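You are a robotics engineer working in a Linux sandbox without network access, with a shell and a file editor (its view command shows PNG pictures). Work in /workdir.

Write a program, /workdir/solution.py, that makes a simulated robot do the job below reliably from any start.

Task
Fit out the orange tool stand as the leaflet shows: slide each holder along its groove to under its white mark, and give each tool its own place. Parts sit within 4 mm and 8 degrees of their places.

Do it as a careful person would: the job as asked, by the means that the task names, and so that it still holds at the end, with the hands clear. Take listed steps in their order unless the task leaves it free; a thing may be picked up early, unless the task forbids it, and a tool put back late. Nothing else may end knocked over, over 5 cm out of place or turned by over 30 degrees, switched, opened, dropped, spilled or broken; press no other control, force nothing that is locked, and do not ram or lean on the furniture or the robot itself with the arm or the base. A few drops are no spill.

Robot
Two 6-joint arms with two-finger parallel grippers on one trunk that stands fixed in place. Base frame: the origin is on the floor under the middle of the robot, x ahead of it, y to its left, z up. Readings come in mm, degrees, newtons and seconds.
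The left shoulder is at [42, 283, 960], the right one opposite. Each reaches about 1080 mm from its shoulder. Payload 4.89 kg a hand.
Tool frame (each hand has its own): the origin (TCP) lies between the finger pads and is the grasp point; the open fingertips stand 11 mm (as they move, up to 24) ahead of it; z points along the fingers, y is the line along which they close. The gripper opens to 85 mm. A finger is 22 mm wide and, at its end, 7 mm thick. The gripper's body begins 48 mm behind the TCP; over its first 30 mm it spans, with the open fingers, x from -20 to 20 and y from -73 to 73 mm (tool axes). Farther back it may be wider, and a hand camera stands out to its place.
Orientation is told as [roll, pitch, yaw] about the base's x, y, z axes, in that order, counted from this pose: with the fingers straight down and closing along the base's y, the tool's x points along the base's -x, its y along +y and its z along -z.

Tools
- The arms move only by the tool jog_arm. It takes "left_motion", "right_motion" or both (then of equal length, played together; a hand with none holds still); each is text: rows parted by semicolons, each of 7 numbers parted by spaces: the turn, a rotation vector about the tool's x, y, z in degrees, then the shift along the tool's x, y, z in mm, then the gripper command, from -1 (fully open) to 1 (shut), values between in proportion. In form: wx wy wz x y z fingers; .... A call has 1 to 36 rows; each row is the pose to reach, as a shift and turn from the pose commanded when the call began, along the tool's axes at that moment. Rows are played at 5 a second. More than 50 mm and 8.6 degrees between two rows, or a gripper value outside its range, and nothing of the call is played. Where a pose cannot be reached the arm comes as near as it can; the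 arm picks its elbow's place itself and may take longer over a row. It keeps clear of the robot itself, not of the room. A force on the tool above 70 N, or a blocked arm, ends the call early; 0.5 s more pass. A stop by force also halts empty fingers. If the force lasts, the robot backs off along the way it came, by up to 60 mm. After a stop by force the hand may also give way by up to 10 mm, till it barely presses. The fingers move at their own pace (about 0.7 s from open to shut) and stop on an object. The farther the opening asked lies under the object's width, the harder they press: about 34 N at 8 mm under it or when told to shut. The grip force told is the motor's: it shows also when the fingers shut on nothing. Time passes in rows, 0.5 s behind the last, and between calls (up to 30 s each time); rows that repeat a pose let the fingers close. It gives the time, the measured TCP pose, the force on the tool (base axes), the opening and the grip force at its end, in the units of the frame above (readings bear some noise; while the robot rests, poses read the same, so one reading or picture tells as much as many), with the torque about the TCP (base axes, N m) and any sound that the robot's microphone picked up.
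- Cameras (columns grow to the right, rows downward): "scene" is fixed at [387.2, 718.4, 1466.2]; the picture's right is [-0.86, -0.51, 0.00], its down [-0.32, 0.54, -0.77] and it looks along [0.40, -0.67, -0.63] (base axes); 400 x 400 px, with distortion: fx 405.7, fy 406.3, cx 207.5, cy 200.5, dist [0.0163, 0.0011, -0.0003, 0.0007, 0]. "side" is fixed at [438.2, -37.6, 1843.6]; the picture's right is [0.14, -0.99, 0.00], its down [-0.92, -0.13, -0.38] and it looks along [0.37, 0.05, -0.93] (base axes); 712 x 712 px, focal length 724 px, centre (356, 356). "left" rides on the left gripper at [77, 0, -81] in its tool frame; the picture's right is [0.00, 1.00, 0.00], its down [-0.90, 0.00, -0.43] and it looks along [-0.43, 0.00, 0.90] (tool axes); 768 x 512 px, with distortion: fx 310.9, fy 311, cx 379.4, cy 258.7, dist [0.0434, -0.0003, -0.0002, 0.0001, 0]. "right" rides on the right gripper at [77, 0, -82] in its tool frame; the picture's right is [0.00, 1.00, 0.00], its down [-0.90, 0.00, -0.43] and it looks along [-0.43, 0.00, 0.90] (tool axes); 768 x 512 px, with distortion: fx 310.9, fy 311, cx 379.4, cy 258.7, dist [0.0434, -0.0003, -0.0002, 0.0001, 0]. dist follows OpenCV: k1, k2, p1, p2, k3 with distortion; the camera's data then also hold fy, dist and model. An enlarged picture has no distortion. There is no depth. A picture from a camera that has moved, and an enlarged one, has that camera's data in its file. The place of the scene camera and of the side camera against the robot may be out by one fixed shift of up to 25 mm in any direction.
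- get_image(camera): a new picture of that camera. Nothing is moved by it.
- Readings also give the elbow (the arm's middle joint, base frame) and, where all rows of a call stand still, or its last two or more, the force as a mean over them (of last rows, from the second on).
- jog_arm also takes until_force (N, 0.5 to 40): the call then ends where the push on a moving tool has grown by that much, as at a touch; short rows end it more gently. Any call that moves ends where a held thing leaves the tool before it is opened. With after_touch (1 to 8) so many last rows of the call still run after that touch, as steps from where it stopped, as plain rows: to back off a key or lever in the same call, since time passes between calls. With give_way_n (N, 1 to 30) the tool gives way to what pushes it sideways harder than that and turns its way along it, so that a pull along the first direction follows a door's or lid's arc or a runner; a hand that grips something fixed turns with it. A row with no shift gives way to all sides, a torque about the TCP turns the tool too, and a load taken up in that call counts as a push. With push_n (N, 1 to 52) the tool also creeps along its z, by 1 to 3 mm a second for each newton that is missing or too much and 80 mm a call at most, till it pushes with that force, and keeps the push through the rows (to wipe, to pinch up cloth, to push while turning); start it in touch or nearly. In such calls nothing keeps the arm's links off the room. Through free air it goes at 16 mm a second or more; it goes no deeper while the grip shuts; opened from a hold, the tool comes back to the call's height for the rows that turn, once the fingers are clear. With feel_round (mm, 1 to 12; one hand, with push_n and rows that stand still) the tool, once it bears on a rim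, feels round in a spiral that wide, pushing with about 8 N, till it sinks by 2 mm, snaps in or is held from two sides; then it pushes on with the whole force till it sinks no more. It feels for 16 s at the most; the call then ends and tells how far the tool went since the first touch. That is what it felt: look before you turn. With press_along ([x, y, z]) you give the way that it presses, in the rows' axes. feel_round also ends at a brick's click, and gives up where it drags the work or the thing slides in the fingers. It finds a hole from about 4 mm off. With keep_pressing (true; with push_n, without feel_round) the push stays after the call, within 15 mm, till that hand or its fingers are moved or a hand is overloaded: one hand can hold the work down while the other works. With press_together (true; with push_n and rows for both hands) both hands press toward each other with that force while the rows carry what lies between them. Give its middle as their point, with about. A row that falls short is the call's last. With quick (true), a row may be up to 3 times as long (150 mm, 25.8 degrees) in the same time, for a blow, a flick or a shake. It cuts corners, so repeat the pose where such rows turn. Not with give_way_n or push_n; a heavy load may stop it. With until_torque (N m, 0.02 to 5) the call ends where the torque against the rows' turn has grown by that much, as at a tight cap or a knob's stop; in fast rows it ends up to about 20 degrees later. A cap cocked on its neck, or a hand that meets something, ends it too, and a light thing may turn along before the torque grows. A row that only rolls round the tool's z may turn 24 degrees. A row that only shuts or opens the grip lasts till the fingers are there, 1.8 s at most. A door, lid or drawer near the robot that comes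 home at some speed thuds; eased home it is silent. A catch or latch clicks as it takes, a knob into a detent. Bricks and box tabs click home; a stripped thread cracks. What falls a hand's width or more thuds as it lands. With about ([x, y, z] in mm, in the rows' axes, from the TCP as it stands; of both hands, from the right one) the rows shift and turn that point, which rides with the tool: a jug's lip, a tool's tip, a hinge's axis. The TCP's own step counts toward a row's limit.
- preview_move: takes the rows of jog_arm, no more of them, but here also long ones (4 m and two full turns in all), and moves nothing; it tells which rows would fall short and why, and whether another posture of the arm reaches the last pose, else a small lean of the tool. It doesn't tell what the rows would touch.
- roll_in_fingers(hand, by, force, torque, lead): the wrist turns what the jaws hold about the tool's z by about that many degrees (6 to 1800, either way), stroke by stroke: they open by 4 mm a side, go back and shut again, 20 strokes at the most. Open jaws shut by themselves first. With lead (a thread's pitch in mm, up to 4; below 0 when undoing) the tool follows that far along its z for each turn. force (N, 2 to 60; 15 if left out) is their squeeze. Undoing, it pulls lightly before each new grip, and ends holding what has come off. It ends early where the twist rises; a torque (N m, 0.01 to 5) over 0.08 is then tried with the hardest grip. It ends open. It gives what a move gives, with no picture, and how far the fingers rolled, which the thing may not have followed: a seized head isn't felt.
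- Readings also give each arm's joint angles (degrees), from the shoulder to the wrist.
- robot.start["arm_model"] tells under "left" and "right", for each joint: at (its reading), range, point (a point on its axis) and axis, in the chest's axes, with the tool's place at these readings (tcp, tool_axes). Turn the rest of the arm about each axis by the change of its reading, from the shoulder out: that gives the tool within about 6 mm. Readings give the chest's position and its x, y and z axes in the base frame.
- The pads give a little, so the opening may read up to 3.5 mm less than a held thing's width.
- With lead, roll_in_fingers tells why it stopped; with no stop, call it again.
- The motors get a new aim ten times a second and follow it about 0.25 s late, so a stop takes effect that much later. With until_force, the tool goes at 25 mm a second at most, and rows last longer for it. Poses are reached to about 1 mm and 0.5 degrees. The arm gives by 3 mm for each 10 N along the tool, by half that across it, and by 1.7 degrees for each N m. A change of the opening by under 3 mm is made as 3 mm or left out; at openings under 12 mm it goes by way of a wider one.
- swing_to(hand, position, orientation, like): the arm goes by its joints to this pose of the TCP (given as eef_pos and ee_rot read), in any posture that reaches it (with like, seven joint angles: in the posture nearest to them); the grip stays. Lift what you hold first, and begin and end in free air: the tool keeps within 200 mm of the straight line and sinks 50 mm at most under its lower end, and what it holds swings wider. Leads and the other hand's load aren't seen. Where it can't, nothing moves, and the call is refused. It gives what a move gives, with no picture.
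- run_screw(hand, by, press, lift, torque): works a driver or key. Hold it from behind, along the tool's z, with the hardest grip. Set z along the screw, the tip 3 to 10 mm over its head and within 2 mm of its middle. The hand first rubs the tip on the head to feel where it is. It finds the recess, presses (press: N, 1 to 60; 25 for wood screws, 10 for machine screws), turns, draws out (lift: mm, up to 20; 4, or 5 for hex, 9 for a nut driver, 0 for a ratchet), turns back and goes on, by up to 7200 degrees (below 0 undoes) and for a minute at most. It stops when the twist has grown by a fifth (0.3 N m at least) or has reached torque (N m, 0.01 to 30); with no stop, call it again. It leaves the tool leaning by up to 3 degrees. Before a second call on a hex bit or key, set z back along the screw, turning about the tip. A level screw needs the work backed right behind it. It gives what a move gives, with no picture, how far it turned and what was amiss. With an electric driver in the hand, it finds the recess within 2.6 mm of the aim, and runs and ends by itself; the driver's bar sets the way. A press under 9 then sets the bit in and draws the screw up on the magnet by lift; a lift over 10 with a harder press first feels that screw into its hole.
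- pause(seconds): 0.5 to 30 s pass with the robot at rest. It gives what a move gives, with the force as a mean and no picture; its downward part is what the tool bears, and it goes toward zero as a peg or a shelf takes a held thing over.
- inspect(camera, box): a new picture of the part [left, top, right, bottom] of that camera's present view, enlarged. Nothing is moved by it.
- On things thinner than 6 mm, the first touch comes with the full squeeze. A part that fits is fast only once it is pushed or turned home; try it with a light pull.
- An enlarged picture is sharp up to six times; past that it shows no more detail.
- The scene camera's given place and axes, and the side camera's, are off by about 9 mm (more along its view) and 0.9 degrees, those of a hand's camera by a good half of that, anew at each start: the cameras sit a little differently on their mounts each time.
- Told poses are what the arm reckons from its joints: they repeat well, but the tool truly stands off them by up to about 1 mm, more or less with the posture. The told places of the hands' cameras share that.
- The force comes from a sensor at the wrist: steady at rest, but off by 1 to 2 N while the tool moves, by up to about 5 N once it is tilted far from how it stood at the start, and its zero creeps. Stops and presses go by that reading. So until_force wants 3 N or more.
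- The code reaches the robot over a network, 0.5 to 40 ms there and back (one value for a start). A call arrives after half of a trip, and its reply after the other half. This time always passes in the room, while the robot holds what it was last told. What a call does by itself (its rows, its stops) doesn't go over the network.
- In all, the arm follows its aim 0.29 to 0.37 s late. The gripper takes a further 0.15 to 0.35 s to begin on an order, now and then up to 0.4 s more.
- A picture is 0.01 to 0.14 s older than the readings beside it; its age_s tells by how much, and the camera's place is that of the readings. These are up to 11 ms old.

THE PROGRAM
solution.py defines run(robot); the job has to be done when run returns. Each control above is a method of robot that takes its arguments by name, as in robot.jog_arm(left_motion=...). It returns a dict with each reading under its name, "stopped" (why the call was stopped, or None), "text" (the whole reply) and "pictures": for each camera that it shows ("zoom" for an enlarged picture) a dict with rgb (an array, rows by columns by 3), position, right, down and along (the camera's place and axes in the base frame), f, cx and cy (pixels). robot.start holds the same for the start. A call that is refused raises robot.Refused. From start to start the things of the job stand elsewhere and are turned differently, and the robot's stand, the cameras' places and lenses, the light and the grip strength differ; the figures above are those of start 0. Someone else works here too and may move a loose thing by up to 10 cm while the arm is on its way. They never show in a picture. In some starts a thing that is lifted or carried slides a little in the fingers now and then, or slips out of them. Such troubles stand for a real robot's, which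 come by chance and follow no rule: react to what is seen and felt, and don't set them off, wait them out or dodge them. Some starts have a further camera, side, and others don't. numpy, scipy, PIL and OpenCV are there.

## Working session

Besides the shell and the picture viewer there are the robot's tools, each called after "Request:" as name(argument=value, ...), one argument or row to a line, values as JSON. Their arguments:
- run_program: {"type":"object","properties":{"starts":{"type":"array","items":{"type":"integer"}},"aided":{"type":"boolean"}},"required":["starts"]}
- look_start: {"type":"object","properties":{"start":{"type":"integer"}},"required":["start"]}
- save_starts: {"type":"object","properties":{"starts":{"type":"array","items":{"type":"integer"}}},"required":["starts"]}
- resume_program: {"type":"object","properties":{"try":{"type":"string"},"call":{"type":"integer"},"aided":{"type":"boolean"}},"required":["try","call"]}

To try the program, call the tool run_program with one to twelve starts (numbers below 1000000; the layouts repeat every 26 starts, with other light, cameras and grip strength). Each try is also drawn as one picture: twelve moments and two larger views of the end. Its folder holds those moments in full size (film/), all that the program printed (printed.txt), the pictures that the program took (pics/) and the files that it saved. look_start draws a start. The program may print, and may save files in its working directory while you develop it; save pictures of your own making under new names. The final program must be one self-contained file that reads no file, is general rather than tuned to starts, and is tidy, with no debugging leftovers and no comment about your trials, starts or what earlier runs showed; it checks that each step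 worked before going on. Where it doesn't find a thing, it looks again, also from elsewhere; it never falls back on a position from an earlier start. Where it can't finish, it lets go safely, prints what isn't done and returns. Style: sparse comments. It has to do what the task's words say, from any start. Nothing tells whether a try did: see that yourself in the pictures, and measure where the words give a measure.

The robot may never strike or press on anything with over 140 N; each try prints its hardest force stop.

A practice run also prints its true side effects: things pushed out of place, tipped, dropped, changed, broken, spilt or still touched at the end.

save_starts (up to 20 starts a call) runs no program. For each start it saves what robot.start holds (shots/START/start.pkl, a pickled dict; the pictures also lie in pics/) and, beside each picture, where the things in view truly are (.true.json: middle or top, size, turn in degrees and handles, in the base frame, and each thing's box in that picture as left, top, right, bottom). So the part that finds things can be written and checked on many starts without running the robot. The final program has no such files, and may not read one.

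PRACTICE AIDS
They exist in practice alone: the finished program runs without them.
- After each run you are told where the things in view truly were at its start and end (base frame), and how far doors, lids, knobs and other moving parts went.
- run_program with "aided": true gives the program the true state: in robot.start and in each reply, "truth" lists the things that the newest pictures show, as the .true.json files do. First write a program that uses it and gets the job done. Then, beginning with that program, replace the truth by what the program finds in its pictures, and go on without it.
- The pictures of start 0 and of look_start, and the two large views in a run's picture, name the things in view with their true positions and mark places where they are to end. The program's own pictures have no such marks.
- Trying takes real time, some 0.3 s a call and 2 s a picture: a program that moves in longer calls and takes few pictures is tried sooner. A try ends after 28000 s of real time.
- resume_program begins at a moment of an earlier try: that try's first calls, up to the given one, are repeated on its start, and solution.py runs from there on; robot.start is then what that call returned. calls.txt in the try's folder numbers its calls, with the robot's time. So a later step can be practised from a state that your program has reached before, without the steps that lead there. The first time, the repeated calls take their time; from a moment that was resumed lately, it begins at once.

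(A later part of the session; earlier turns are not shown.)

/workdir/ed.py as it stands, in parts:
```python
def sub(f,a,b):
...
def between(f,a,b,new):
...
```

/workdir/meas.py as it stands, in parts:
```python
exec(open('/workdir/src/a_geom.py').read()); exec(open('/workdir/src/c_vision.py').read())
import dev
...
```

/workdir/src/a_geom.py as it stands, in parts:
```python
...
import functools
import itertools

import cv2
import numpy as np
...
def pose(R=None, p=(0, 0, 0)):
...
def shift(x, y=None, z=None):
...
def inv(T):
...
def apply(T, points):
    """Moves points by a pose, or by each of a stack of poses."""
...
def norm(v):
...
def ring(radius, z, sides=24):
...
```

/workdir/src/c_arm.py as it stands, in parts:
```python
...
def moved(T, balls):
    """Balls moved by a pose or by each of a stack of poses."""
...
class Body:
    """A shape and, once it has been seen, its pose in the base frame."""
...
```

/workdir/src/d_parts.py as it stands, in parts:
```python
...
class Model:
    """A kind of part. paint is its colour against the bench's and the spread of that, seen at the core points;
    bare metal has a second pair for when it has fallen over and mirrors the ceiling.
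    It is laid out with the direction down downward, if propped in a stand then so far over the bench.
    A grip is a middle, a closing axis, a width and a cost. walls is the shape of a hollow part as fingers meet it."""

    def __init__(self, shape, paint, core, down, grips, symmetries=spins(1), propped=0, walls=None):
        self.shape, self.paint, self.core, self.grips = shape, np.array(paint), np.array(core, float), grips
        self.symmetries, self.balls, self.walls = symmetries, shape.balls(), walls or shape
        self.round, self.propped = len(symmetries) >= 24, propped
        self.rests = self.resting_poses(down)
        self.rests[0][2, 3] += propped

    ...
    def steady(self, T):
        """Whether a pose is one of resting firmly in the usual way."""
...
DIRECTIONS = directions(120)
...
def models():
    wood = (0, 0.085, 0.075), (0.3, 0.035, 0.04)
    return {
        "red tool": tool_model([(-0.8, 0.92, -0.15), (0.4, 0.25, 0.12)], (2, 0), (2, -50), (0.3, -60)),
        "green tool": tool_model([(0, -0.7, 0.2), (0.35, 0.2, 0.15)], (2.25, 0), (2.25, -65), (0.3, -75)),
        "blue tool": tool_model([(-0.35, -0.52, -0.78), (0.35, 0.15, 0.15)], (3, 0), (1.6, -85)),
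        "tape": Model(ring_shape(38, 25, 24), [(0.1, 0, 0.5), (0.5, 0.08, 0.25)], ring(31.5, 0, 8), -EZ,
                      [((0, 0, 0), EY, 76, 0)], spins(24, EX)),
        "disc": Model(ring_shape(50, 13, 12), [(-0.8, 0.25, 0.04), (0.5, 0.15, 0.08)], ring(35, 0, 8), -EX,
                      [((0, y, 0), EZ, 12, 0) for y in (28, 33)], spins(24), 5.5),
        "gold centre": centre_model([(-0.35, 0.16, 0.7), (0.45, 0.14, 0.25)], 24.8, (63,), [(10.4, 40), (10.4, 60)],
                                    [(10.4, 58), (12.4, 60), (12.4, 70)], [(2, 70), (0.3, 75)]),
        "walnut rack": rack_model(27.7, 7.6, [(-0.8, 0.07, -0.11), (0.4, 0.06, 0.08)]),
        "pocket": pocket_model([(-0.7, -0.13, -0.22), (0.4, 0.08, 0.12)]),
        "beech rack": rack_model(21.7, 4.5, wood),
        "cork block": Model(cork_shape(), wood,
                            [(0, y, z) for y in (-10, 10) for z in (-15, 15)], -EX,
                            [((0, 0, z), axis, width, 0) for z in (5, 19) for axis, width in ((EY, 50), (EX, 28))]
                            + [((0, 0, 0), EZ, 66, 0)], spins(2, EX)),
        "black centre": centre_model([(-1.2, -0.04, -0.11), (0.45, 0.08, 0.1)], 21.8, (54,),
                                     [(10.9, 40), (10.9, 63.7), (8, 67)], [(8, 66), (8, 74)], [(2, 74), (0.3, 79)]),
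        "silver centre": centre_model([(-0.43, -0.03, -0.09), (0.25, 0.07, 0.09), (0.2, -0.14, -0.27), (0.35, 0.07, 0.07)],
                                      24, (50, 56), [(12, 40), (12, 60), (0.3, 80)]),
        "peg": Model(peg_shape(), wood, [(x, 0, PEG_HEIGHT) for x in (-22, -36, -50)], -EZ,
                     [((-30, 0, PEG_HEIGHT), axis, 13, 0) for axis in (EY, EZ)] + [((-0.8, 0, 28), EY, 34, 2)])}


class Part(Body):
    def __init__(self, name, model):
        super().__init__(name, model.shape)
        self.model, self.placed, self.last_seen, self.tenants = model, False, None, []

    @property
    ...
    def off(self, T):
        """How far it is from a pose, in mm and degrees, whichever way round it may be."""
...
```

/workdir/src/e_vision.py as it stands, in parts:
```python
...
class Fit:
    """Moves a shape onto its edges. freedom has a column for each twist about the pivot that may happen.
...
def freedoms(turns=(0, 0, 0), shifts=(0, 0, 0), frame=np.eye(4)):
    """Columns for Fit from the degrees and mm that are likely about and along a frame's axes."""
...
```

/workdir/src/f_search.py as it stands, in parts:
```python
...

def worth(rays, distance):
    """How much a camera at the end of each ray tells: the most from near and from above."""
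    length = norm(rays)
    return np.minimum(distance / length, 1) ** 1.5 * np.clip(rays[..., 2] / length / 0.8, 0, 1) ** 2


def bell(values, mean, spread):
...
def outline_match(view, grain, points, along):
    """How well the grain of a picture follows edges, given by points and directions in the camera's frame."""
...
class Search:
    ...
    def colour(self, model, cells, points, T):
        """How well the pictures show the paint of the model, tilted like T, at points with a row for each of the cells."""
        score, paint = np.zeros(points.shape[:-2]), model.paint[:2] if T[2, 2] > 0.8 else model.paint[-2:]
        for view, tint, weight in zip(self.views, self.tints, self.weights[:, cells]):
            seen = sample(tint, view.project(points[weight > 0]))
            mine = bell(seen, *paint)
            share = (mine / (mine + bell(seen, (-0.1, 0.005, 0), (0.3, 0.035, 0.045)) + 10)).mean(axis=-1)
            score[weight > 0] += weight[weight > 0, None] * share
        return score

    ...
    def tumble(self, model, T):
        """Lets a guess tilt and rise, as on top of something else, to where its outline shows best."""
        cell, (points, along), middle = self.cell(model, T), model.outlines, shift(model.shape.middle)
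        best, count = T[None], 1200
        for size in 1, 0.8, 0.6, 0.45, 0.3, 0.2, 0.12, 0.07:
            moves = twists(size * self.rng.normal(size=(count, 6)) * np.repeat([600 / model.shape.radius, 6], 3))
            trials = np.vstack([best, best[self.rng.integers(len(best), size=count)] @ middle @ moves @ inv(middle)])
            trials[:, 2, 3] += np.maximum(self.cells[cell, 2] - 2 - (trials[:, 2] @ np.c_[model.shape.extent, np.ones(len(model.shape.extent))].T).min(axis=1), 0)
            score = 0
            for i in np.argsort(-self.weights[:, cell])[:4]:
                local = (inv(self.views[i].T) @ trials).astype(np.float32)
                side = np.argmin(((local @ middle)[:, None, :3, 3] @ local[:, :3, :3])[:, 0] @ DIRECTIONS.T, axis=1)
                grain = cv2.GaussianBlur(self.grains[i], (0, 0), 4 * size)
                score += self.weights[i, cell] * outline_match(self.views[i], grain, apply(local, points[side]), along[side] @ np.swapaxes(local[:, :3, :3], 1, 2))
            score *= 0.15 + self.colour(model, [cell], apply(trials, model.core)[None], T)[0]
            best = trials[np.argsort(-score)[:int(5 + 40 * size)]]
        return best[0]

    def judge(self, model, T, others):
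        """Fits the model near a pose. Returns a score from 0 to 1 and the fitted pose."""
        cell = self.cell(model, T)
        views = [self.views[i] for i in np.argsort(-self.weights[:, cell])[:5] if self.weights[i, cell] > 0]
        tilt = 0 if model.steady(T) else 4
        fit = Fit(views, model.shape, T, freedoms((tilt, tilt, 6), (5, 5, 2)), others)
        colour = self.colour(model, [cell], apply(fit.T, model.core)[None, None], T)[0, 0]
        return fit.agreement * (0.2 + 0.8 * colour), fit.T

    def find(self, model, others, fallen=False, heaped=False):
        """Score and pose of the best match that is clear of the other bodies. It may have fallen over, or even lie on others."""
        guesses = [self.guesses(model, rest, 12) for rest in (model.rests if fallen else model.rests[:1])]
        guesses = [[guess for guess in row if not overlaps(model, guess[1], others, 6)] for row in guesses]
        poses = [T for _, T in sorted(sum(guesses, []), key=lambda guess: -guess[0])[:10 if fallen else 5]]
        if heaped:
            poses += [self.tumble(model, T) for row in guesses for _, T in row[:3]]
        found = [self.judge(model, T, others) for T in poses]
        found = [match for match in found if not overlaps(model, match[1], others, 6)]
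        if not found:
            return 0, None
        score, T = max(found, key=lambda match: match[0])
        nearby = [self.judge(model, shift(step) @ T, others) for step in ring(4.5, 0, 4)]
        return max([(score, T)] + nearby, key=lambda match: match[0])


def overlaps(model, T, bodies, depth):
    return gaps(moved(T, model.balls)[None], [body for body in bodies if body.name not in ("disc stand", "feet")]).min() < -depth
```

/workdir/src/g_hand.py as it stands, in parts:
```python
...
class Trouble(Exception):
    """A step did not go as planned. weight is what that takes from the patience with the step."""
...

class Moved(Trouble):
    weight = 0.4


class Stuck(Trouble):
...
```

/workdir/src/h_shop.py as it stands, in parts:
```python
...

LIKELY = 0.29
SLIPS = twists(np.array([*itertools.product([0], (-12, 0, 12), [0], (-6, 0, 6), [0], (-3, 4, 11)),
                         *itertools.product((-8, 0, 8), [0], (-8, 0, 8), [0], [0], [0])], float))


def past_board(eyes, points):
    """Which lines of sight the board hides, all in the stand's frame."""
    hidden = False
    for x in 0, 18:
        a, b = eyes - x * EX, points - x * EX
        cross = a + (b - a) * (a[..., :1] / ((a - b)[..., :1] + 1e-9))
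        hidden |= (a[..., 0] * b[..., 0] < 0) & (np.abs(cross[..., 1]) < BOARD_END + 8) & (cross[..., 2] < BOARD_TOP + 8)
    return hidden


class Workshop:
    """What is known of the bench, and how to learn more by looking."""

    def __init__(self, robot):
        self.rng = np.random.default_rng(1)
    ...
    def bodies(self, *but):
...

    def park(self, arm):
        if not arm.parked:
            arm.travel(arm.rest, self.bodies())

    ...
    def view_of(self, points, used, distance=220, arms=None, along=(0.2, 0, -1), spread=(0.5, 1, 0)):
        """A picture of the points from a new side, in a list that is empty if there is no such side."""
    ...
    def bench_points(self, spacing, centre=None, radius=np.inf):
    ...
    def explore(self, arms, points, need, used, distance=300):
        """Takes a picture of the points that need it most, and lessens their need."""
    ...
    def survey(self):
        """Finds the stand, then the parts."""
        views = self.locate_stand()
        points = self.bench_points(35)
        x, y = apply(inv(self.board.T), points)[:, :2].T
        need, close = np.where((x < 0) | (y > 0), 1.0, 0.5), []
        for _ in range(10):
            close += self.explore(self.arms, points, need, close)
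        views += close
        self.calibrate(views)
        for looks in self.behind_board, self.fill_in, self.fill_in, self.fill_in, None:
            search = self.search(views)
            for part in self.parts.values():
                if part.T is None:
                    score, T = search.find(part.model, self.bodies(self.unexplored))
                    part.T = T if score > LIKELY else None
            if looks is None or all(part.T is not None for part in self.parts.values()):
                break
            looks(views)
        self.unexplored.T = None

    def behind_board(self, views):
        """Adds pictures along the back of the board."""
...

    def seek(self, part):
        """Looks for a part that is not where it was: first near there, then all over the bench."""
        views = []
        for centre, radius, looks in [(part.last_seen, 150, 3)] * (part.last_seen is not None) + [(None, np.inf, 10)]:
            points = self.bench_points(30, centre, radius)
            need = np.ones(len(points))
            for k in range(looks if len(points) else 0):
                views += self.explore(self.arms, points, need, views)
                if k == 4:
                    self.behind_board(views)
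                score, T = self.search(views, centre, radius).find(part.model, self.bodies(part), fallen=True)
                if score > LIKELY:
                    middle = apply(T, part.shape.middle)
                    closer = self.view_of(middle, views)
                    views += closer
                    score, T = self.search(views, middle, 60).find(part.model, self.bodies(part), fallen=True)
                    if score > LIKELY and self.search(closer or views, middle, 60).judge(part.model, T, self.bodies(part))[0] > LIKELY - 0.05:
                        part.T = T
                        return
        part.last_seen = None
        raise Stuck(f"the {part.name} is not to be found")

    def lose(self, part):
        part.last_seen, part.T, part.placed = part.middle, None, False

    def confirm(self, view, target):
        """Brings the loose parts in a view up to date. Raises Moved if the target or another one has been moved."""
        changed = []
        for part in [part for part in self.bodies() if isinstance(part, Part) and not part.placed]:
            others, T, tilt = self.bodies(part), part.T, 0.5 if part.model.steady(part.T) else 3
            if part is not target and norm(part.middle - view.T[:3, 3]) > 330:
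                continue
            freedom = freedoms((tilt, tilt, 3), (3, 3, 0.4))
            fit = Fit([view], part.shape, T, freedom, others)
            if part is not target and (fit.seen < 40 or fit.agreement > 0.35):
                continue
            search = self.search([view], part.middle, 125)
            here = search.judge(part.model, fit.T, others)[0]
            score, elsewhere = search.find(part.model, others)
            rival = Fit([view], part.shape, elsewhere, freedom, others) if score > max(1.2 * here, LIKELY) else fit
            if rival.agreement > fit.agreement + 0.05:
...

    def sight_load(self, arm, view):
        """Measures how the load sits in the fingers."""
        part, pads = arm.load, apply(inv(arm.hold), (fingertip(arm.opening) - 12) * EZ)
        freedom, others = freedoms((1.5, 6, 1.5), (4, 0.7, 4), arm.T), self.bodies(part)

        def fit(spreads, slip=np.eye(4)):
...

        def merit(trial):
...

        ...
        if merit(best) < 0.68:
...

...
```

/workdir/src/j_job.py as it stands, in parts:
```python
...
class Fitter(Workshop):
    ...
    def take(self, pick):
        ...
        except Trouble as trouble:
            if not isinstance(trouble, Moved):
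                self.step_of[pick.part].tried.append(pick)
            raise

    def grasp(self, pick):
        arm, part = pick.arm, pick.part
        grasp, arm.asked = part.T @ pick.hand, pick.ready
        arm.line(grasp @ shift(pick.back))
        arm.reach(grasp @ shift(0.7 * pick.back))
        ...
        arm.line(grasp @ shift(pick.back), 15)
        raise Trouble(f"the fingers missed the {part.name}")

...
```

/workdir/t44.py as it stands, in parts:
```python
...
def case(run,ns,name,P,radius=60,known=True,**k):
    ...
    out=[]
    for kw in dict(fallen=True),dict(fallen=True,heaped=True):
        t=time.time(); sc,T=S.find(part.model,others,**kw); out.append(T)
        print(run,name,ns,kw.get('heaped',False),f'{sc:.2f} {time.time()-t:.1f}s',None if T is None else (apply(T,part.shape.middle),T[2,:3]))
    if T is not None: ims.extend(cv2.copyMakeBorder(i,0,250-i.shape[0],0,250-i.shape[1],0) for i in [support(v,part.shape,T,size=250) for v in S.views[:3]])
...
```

View /tmp/m.png

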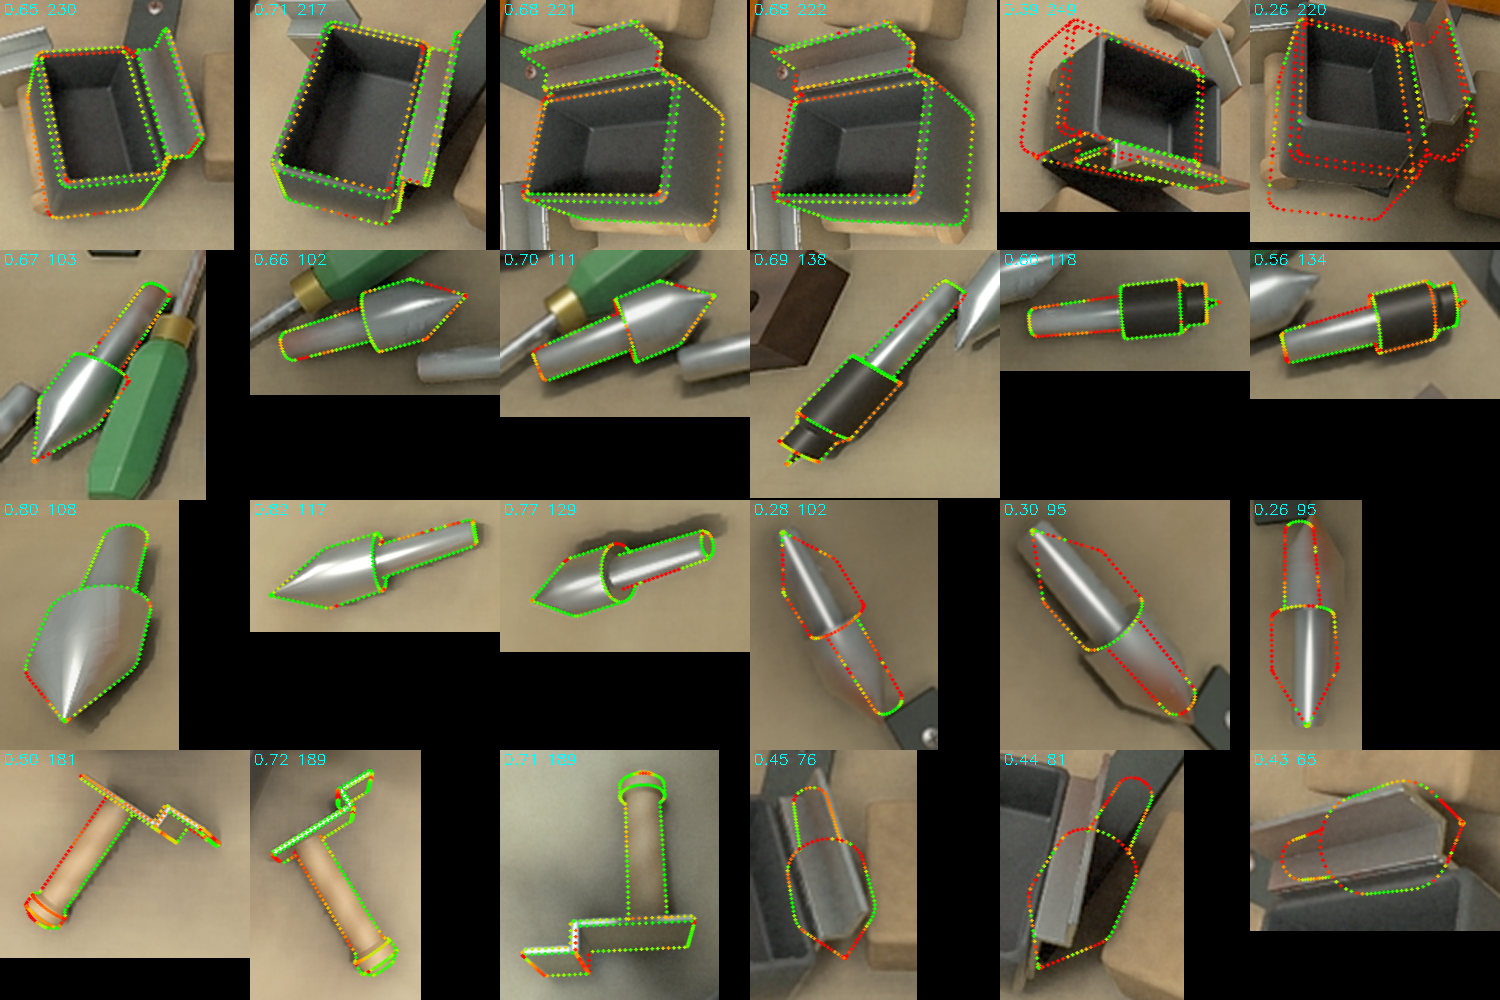

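```bash
cd /workdir; cat > /tmp/e.py <<'EOF'
from ed import *
sub('d_parts.py','''    bare metal has a second pair for when it has fallen over and mirrors the ceiling.
''','''    bare metal has two more such pairs for when it has fallen over and mirrors the ceiling or the board.
''')
sub('d_parts.py','shape, np.array(paint), np.array(core, float), grips','shape, np.reshape(paint, (-1, 2, 3)), np.array(core, float), grips')
sub('d_parts.py','''(0.2, -0.14, -0.27), (0.35, 0.07, 0.07)],
                                      24, (50, 56),''','''(0.2, -0.14, -0.27), (0.35, 0.07, 0.07),
                                       (-0.3, 0.1, -0.16), (0.25, 0.13, 0.08)], 24, (50, 56),''')
sub('d_parts.py','''        self.model, self.placed, self.last_seen, self.tenants = model, False, None, []
''','''        self.model, self.last_seen, self.tenants = model, None, []
        self.placed = self.examined = False
''')
sub('f_search.py','''score, paint = np.zeros(points.shape[:-2]), model.paint[:2] if T[2, 2] > 0.8 else model.paint[-2:]''','''score, paints = np.zeros(points.shape[:-2]), model.paint[:1] if T[2, 2] > 0.8 else model.paint[-2:]''')
sub('f_search.py','mine = bell(seen, *paint)','mine = sum(bell(seen, *paint) for paint in paints)')
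sub('f_search.py','''            trials[:, 2, 3] += np.maximum(self.cells[cell, 2] - 2 - (trials[:, 2] @ np.c_[model.shape.extent, np.ones(len(model.shape.extent))].T).min(axis=1), 0)
''','''            lowest = trials[:, 2, 3] + (trials[:, 2, :3] @ model.shape.extent.T).min(axis=1)
            trials[:, 2, 3] += np.maximum(self.cells[cell, 2] - 2 - lowest, 0)
''')
sub('f_search.py','''                side = np.argmin(((local @ middle)[:, None, :3, 3] @ local[:, :3, :3])[:, 0] @ DIRECTIONS.T, axis=1)
                grain = cv2.GaussianBlur(self.grains[i], (0, 0), 4 * size)
                score += self.weights[i, cell] * outline_match(self.views[i], grain, apply(local, points[side]), along[side] @ np.swapaxes(local[:, :3, :3], 1, 2))
''','''                side = np.argmax(inv(local @ middle)[:, :3, 3] @ DIRECTIONS.T, axis=1)
                edges = apply(local, points[side]), along[side] @ np.swapaxes(local[:, :3, :3], 1, 2)
                score += self.weights[i, cell] * outline_match(self.views[i], cv2.GaussianBlur(self.grains[i], (0, 0), 4 * size), *edges)
''')
between('f_search.py','    def judge(self','def overlaps','''    def judge(self, model, T, others):
        """Fits the model near a pose."""
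        cell = self.cell(model, T)
        views = [self.views[i] for i in np.argsort(-self.weights[:, cell])[:5] if self.weights[i, cell] > 0]
        tilt = 0 if model.steady(T) else 4
        fit = Fit(views, model.shape, T, freedoms((tilt, tilt, 6), (5, 5, 2)), others)
        colour = self.colour(model, [cell], apply(fit.T, model.core)[None, None], T)[0, 0]
        return Find(fit.agreement * (0.2 + 0.8 * colour), fit.agreement, fit.T)

    def find(self, model, others, fallen=False, heaped=False):
        """The best match that is clear of the other bodies. It may have fallen over, or even lie on top of something."""
        guesses = [self.guesses(model, rest, 12) for rest in (model.rests if fallen else model.rests[:1])]
        guesses = [[guess for guess in row if not overlaps(model, guess[1], others, 6)] for row in guesses]
        poses = [T for _, T in sorted(sum(guesses, []), key=lambda guess: -guess[0])[:10 if fallen else 5]]
        if heaped:
            poses += [self.tumble(model, T) for row in guesses for _, T in row[:3]]
        finds = [self.judge(model, T, others) for T in poses]
        best = likeliest([find for find in finds if not overlaps(model, find.T, others, 6)])
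        if best.T is None:
            return best
        return likeliest([best] + [self.judge(model, shift(step) @ best.T, others) for step in ring(4.5, 0, 4)])


''')
sub('f_search.py','''def worth(rays''','''LIKELY = 0.29


class Find(NamedTuple):
    """A pose, the share of its edges that the pictures confirm, and that share lessened by how much its colour is off."""
    score: float = 0
    agreement: float = 0
    T: np.ndarray = None

    @property
    def sure(self):
        return self.score > LIKELY and self.agreement > 0.55


def likeliest(finds):
    return max(finds, key=lambda find: find.score, default=Find())


def worth(rays''')
sub('a_geom.py','import itertools\n','import itertools\nfrom typing import NamedTuple\n')
sub('h_shop.py','LIKELY = 0.29\n','')
sub('h_shop.py','''                    score, T = search.find(part.model, self.bodies(self.unexplored))
                    part.T = T if score > LIKELY else None
''','''                    find = search.find(part.model, self.bodies(self.unexplored))
                    if find.score < 0.45:
                        fallen = search.find(part.model, self.bodies(self.unexplored), fallen=True)
                        find = fallen if fallen.sure and fallen.score > find.score else find
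                    part.T = find.T if find.score > LIKELY else None
''')
between('h_shop.py','    def seek(self, part):','    def sight_load','''    def seek(self, part):
        """Looks for a part that is not where it was: first near there, then all over the bench."""
        views, finds, decoys = [], [], []
        for centre, radius, looks in [(part.last_seen, 150, 3)] * (part.last_seen is not None) + [(None, np.inf, 10)]:
            points = self.bench_points(30, centre, radius)
            need = np.ones(len(points))
            for k in range(looks if len(points) else 0):
                views += self.explore(self.arms, points, need, views)
                if k == 4:
                    self.behind_board(views)
                hint = self.search(views, centre, radius).find(part.model, self.bodies() + decoys, fallen=True)
                if hint.score > LIKELY - 0.04:
                    finds.append(self.examine(part, apply(hint.T, part.shape.middle), views))
                    if finds[-1].sure:
                        return
                    decoys += [Body("decoy", part.shape, hint.T)] * (centre is None or k > 0)
        part.last_seen = None
        if likeliest(finds).score < LIKELY:
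            raise Stuck(f"the {part.name} is not to be found")
        part.T = likeliest(finds).T

    def examine(self, part, point, views):
        """Looks from three sides at where a part may have fallen, and at the loose parts it may have knocked."""
        close = []
        for _ in range(3):
            close += self.view_of(point, close)
        views += close
        search = self.search(close, point, 100)
        stale = {other: search.judge(other.model, other.T, self.bodies(other)) for other in self.loose_parts()
                 if norm(other.middle - point) < 90}
        stale = {other: find for other, find in stale.items() if not find.sure}
        found = search.find(part.model, self.bodies(*stale), True, True)
        if found.sure:
            part.T, part.examined = found.T, True
            for other in stale:
                find = search.find(other.model, self.bodies(other), True, True)
                if find.score > max(LIKELY, stale[other].score):
                    other.T = find.T
        return found

    def lose(self, part):
        part.last_seen, part.T, part.placed = part.middle, None, False

    def confirm(self, view, target):
        """Brings the loose parts in a view up to date. Raises Moved if the target or another one has been moved."""
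        changed = []
        for part in self.loose_parts():
            others, T, tilt = self.bodies(part), part.T, 0.5 if part.model.steady(part.T) else 3
            if part is not target and norm(part.middle - view.T[:3, 3]) > 330:
                continue
            freedom = freedoms((tilt, tilt, 3), (3, 3, 0.4))
            fit = Fit([view], part.shape, T, freedom, others)
            if part is not target and (fit.seen < 40 or fit.agreement > 0.35):
                continue
            search = self.search([view], part.middle, 125)
            here, elsewhere = search.judge(part.model, fit.T, others), search.find(part.model, others)
            rival = Fit([view], part.shape, elsewhere.T, freedom, others) if elsewhere.score > max(1.2 * here.score, LIKELY) else fit
            if rival.agreement > max(fit.agreement + 0.05, 0.5):
                part.T = rival.T
            elif part is target and fit.agreement < (0.3 if part.examined else 0.5):
                self.lose(part)
                raise Moved(f"the {part.name} is gone")
            elif part is target:
                part.T = fit.T
            if max(part.off(T)) > 6:
                changed.append(part.name)
        if changed:
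            raise Moved(f"the {changed[0]} has moved")

''')
sub('h_shop.py','''    def park(self, arm):''','''    def loose_parts(self):
        return [part for part in self.parts.values() if part.T is not None and not part.placed]

    def park(self, arm):''')
sub('j_job.py','''            if not isinstance(trouble, Moved):
                self.step_of[pick.part].tried.append(pick)
            raise
''','''            if not isinstance(trouble, Moved):
                self.step_of[pick.part].tried.append(pick)
            if isinstance(trouble, Missed):
                self.lose(pick.part)
            raise
''')
sub('j_job.py','''        grasp, arm.asked = part.T @ pick.hand, pick.ready
''','''        grasp, arm.asked, part.examined = part.T @ pick.hand, pick.ready, False
''')
sub('j_job.py','raise Trouble(f"the fingers missed','raise Missed(f"the fingers missed')
sub('g_hand.py','''class Moved(Trouble):''','''class Missed(Trouble):
    pass


class Moved(Trouble):''')
EOF
PYTHONPATH=. python3 /tmp/e.py; sed -i 's/t=time.time(); sc,T=S.find(part.model,others,\*\*kw)/t=time.time(); sc,ag,T=S.find(part.model,others,**kw)/; s/{sc:.2f} {time/{sc:.2f} {ag:.2f} {time/' t44.py; python3 t44.py; cat mock.py
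```

```text
033_start17 pocket [18, 19, 20] False 0.47 0.50 2.1s (array([ 767.69, -330.7 ,  756.53]), array([ 0.25, -0.07, -0.97]))
033_start17 pocket [18, 19, 20] True 0.64 0.68 8.2s (array([ 771.83, -341.48,  775.06]), array([-0.36,  0.01,  0.93]))
033_start17 pocket [20, 22, 26] False 0.36 0.39 2.0s (array([ 779.13, -325.47,  758.07]), array([ 0.22, -0.05, -0.97]))
033_start17 pocket [20, 22, 26] True 0.37 0.44 7.3s (array([ 772.66, -341.31,  774.53]), array([-0.35,  0.04,  0.93]))
033_start23 silver centre [5, 6, 8] False 0.66 0.68 0.6s (array([745.53, 216.42, 751.22]), array([0.72, 0.69, 0.01]))
033_start23 silver centre [5, 6, 8] True 0.66 0.68 1.8s (array([745.51, 216.45, 751.2 ]), array([0.48, 0.88, 0.01]))
033_start23 black centre [5, 6, 8] False 0.64 0.69 0.7s (array([698.88, 256.6 , 750.61]), array([0.97, 0.24, 0.02]))
033_start23 black centre [5, 6, 8] True 0.63 0.69 1.8s (array([698.9, 256.6, 750.6]), array([0.98, 0.21, 0.02]))
033_start17 silver centre [39, 47, 49] False 0.76 0.79 0.6s (array([676.42, 243.44, 752.25]), array([0.78, 0.62, 0.  ]))
033_start17 silver centre [39, 47, 49] True 0.76 0.79 1.6s (array([676.42, 243.44, 752.25]), array([0.78, 0.62, 0.  ]))
033_start19 silver centre [85, 86, 87] False 0.43 0.45 0.6s (array([716.89, 180.18, 752.08]), array([0.76, 0.65, 0.03]))
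033_start19 silver centre [85, 86, 87] True 0.43 0.45 1.7s (array([716.77, 180.06, 751.99]), array([0.31, 0.95, 0.02]))
032_start6 outer peg [73, 74, 75] False 0.60 0.64 1.7s (array([ 777.83, -105.89,  754.13]), array([0.15, 0.99, 0.02]))
032_start6 outer peg [73, 74, 75] True 0.60 0.64 5.8s (array([ 777.83, -105.91,  754.04]), array([0.15, 0.99, 0.02]))
033_start17 silver centre [18, 19, 20] False 0.29 0.32 0.6s (array([ 786.53, -363.97,  772.28]), array([0., 0., 1.]))
033_start17 silver centre [18, 19, 20] True 0.40 0.44 1.8s (array([ 785.39, -365.9 ,  767.94]), array([0.86, 0.33, 0.39]))
exec(open('/workdir/lib.py').read())
class Mock:
    def __init__(self,s=0):
        self.start=pickle.load(open(f'/workdir/shots/{s}/start.pkl','rb')); self.r={k:v for k,v in self.start.items() if k!='pictures'}; self.width={h:0 for h in HANDS}; self.rows=0; self.calls=0; self.bad=[]
        self.T={h:pose(Rotation.from_euler('xyz',self.r[h+'_ee_rot'],degrees=True).as_matrix(),self.r[h+'_eef_pos'])@FINGERS_DOWN for h in HANDS}
    def jog_arm(self,**k):
        h='left' if 'left_motion' in k else 'right'; rows=np.array([list(map(float,r.split())) for r in k[h+'_motion'].split(';')]); self.rows+=len(rows)+2.5; self.calls+=1
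        P=self.T[h]@twists(rows[:,:6]); prev=self.T[h]
        for T in P:
            d,a=apart(prev,T); prev=T
            if d>50 or a>8.6: raise RuntimeError(f'row too long {d} {a}')
        q=joints(h,P,np.sign(self.r[h+'_joint angles'][5]))
        if np.isnan(q).any():
            global LEAST_BEND; LEAST_BEND-=1; q=joints(h,P,np.sign(self.r[h+'_joint angles'][5])); LEAST_BEND+=1
        if np.isnan(q).any(): self.bad.append('unreachable')
        T=self.T[h]=P[-1]; r=self.r
        r[h+'_eef_pos']=T[:3,3]; r[h+'_ee_rot']=Rotation.from_matrix((T@inv(FINGERS_DOWN))[:3,:3]).as_euler('xyz',degrees=True)
        if not np.isnan(q[-1,0]): r[h+'_joint angles']=np.insert(q[-1],2,0)
        o=42.5*(1-rows[-1,6]); r[h+'_opening']=max(o,self.width[h]-1.5); r['stopped']=None
        return r
    class Refused(Exception): pass
    def swing_to(self,hand,position,orientation,like):
        r=self.r; self.calls+=1; self.rows+=10; self.swings=getattr(self,'swings',0)+1
        r[hand+'_eef_pos'],r[hand+'_ee_rot'],r[hand+'_joint angles']=position,orientation,like; self.T[hand]=tool_poses(hand,np.delete(like,2))[0]; r['stopped']=None; return r
def layout(s):
    P={}; pegs=['inner peg','outer peg']
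    for n,T in true_poses(s):
        if n=='peg':
            if any(apart(P[k],T)[0]<5 for k in P if 'peg' in k): continue
            n=pegs.pop(0)
        P[n]=T
    return true_stand(s),P
class Sim(Fitter):
    def survey(self):
        for b in self.fixed.values(): b.T=self.B
        for n,p in self.parts.items(): p.T=self.P.get(n)
        self.choose_rests()
    def confirm(self,*a): pass
    def sight_load(self,arm,v): arm.load.T=arm.T@arm.hold
    def sight_board(self,v,near): return self.board.T
    def sight_holder(self,v,h,near): return h.T
    def check(self,step):
        if isinstance(step,Hang): step.part.move(self.board.T@hung(step.part.name,(inv(self.board.T)@step.part.T)[1,3]))
    def seek(self,p): raise Trouble(f'no {p.name}')
    def grasp(self,p):
        self.robot.width[p.arm.hand]=p.width; self.out.append(f'{"H" if p.arm.other.load else p.part.name.split()[0]}:{p.arm.hand[0]}{p.cost:.0f}{"f" if p.arm.q[4]<0 else ""}'); super().grasp(p)
    def let_go(self,arm,*a):
        self.robot.width[arm.hand]=0; super().let_go(arm,*a)
        if arm.q[4]<0: self.out.append('f')
    def set_down(self,arm,*a):
        p=arm.load; super().set_down(arm,*a); self.out.append(f'>{apply(inv(self.B),p.middle)[:2].astype(int)}')
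    def recover(self,t): self.out.append('?'+str(t)[4:40]+'?'); super().recover(t)
    def push(self,*a):
        super().push(*a); self.out.append('push')
Arm.look=lambda *a,**k: None
Arm.feel=lambda self,d: self.line(shift(45*d)@self.aim)
def _lower(self,shop,arm):
    tool=self.sight(shop,arm); arm.reach(tool(shift(0,0,self.depth+6)@self.place)); arm.line(tool(self.place),5)
Lower.deliver=_lower
def simulate(B,P,tag):
    global print
    r=Mock(tag if isinstance(tag,int) else 0); w=Sim(r); w.robot=r; w.B,w.P,w.out=B,P,[]; t=time.time(); _p=print
    print=lambda *a: w.out.append('!!'+str(a[0]).split('because')[-1]) if 'is not up' not in a[0] else None
    try: w.fit_out()
    except Trouble as e: w.out.append('CRASH '+str(e))
    finally:
        print=_p; print(tag,f'{time.time()-t:.0f}s sim{r.rows/5:.0f} calls{r.calls}',' '.join(w.out),set(r.bad) or '', 'LEFT',[n for n,p in w.parts.items() if not p.placed],flush=True)
    return w
if __name__=='__main__':
    for s in map(int,sys.argv[1:]): simulate(*layout(s),s)
```

```bash
cd /workdir; ls; wc -l src/*.py; ls runs | tail -20
```

```text
ba.py
build.py
dev.py
dev_ins.py
dev_log.py
dev_resume.py
dev_short.py
dev_survey.py
dev_x.py
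ds.py
ed.py
lg.sh
lib.py
mall.sh
meas.py
mock.py
mont.py
pics
runs
shots
solution.py
src
src_bak_013
src_bak_015
src_bak_015ok
src_bak_019
src_bak_024
src_bak_025
src_bak_032
start0
su.py
t1.py
t10.py
t11.py
t12.py
t13.py
t14.py
t15.py
t16.py
t17.py
t18.py
t19.py
t2.py
t20.py
t21.py
t22.py
t23.py
t24.py
t25.py
t26.py
t27.py
t28.py
t29.py
t3.py
t30.py
t31.py
t32.py
t33.py
t34.py
t35.py
t36.py
t37.py
t4.py
t40.py
t41.py
t42.py
t43.py
t44.py
t5.py
t6.py
t7.py
t8.py
t9.py
tr.py
v.py
   224 src/a_geom.py
    46 src/b_stand.py
   145 src/c_arm.py
   229 src/d_parts.py
   208 src/e_vision.py
   157 src/f_search.py
   211 src/g_hand.py
   300 src/h_shop.py
   211 src/i_plan.py
   524 src/j_job.py
  2255 total
025_start9
026_start9
027_start9
028_start9
029_start9
030_start9
031_start9
032_start10
032_start11
032_start12
032_start6
032_start7
032_start8
033_start14
033_start16
033_start17
033_start19
033_start21
033_start22
033_start23
```

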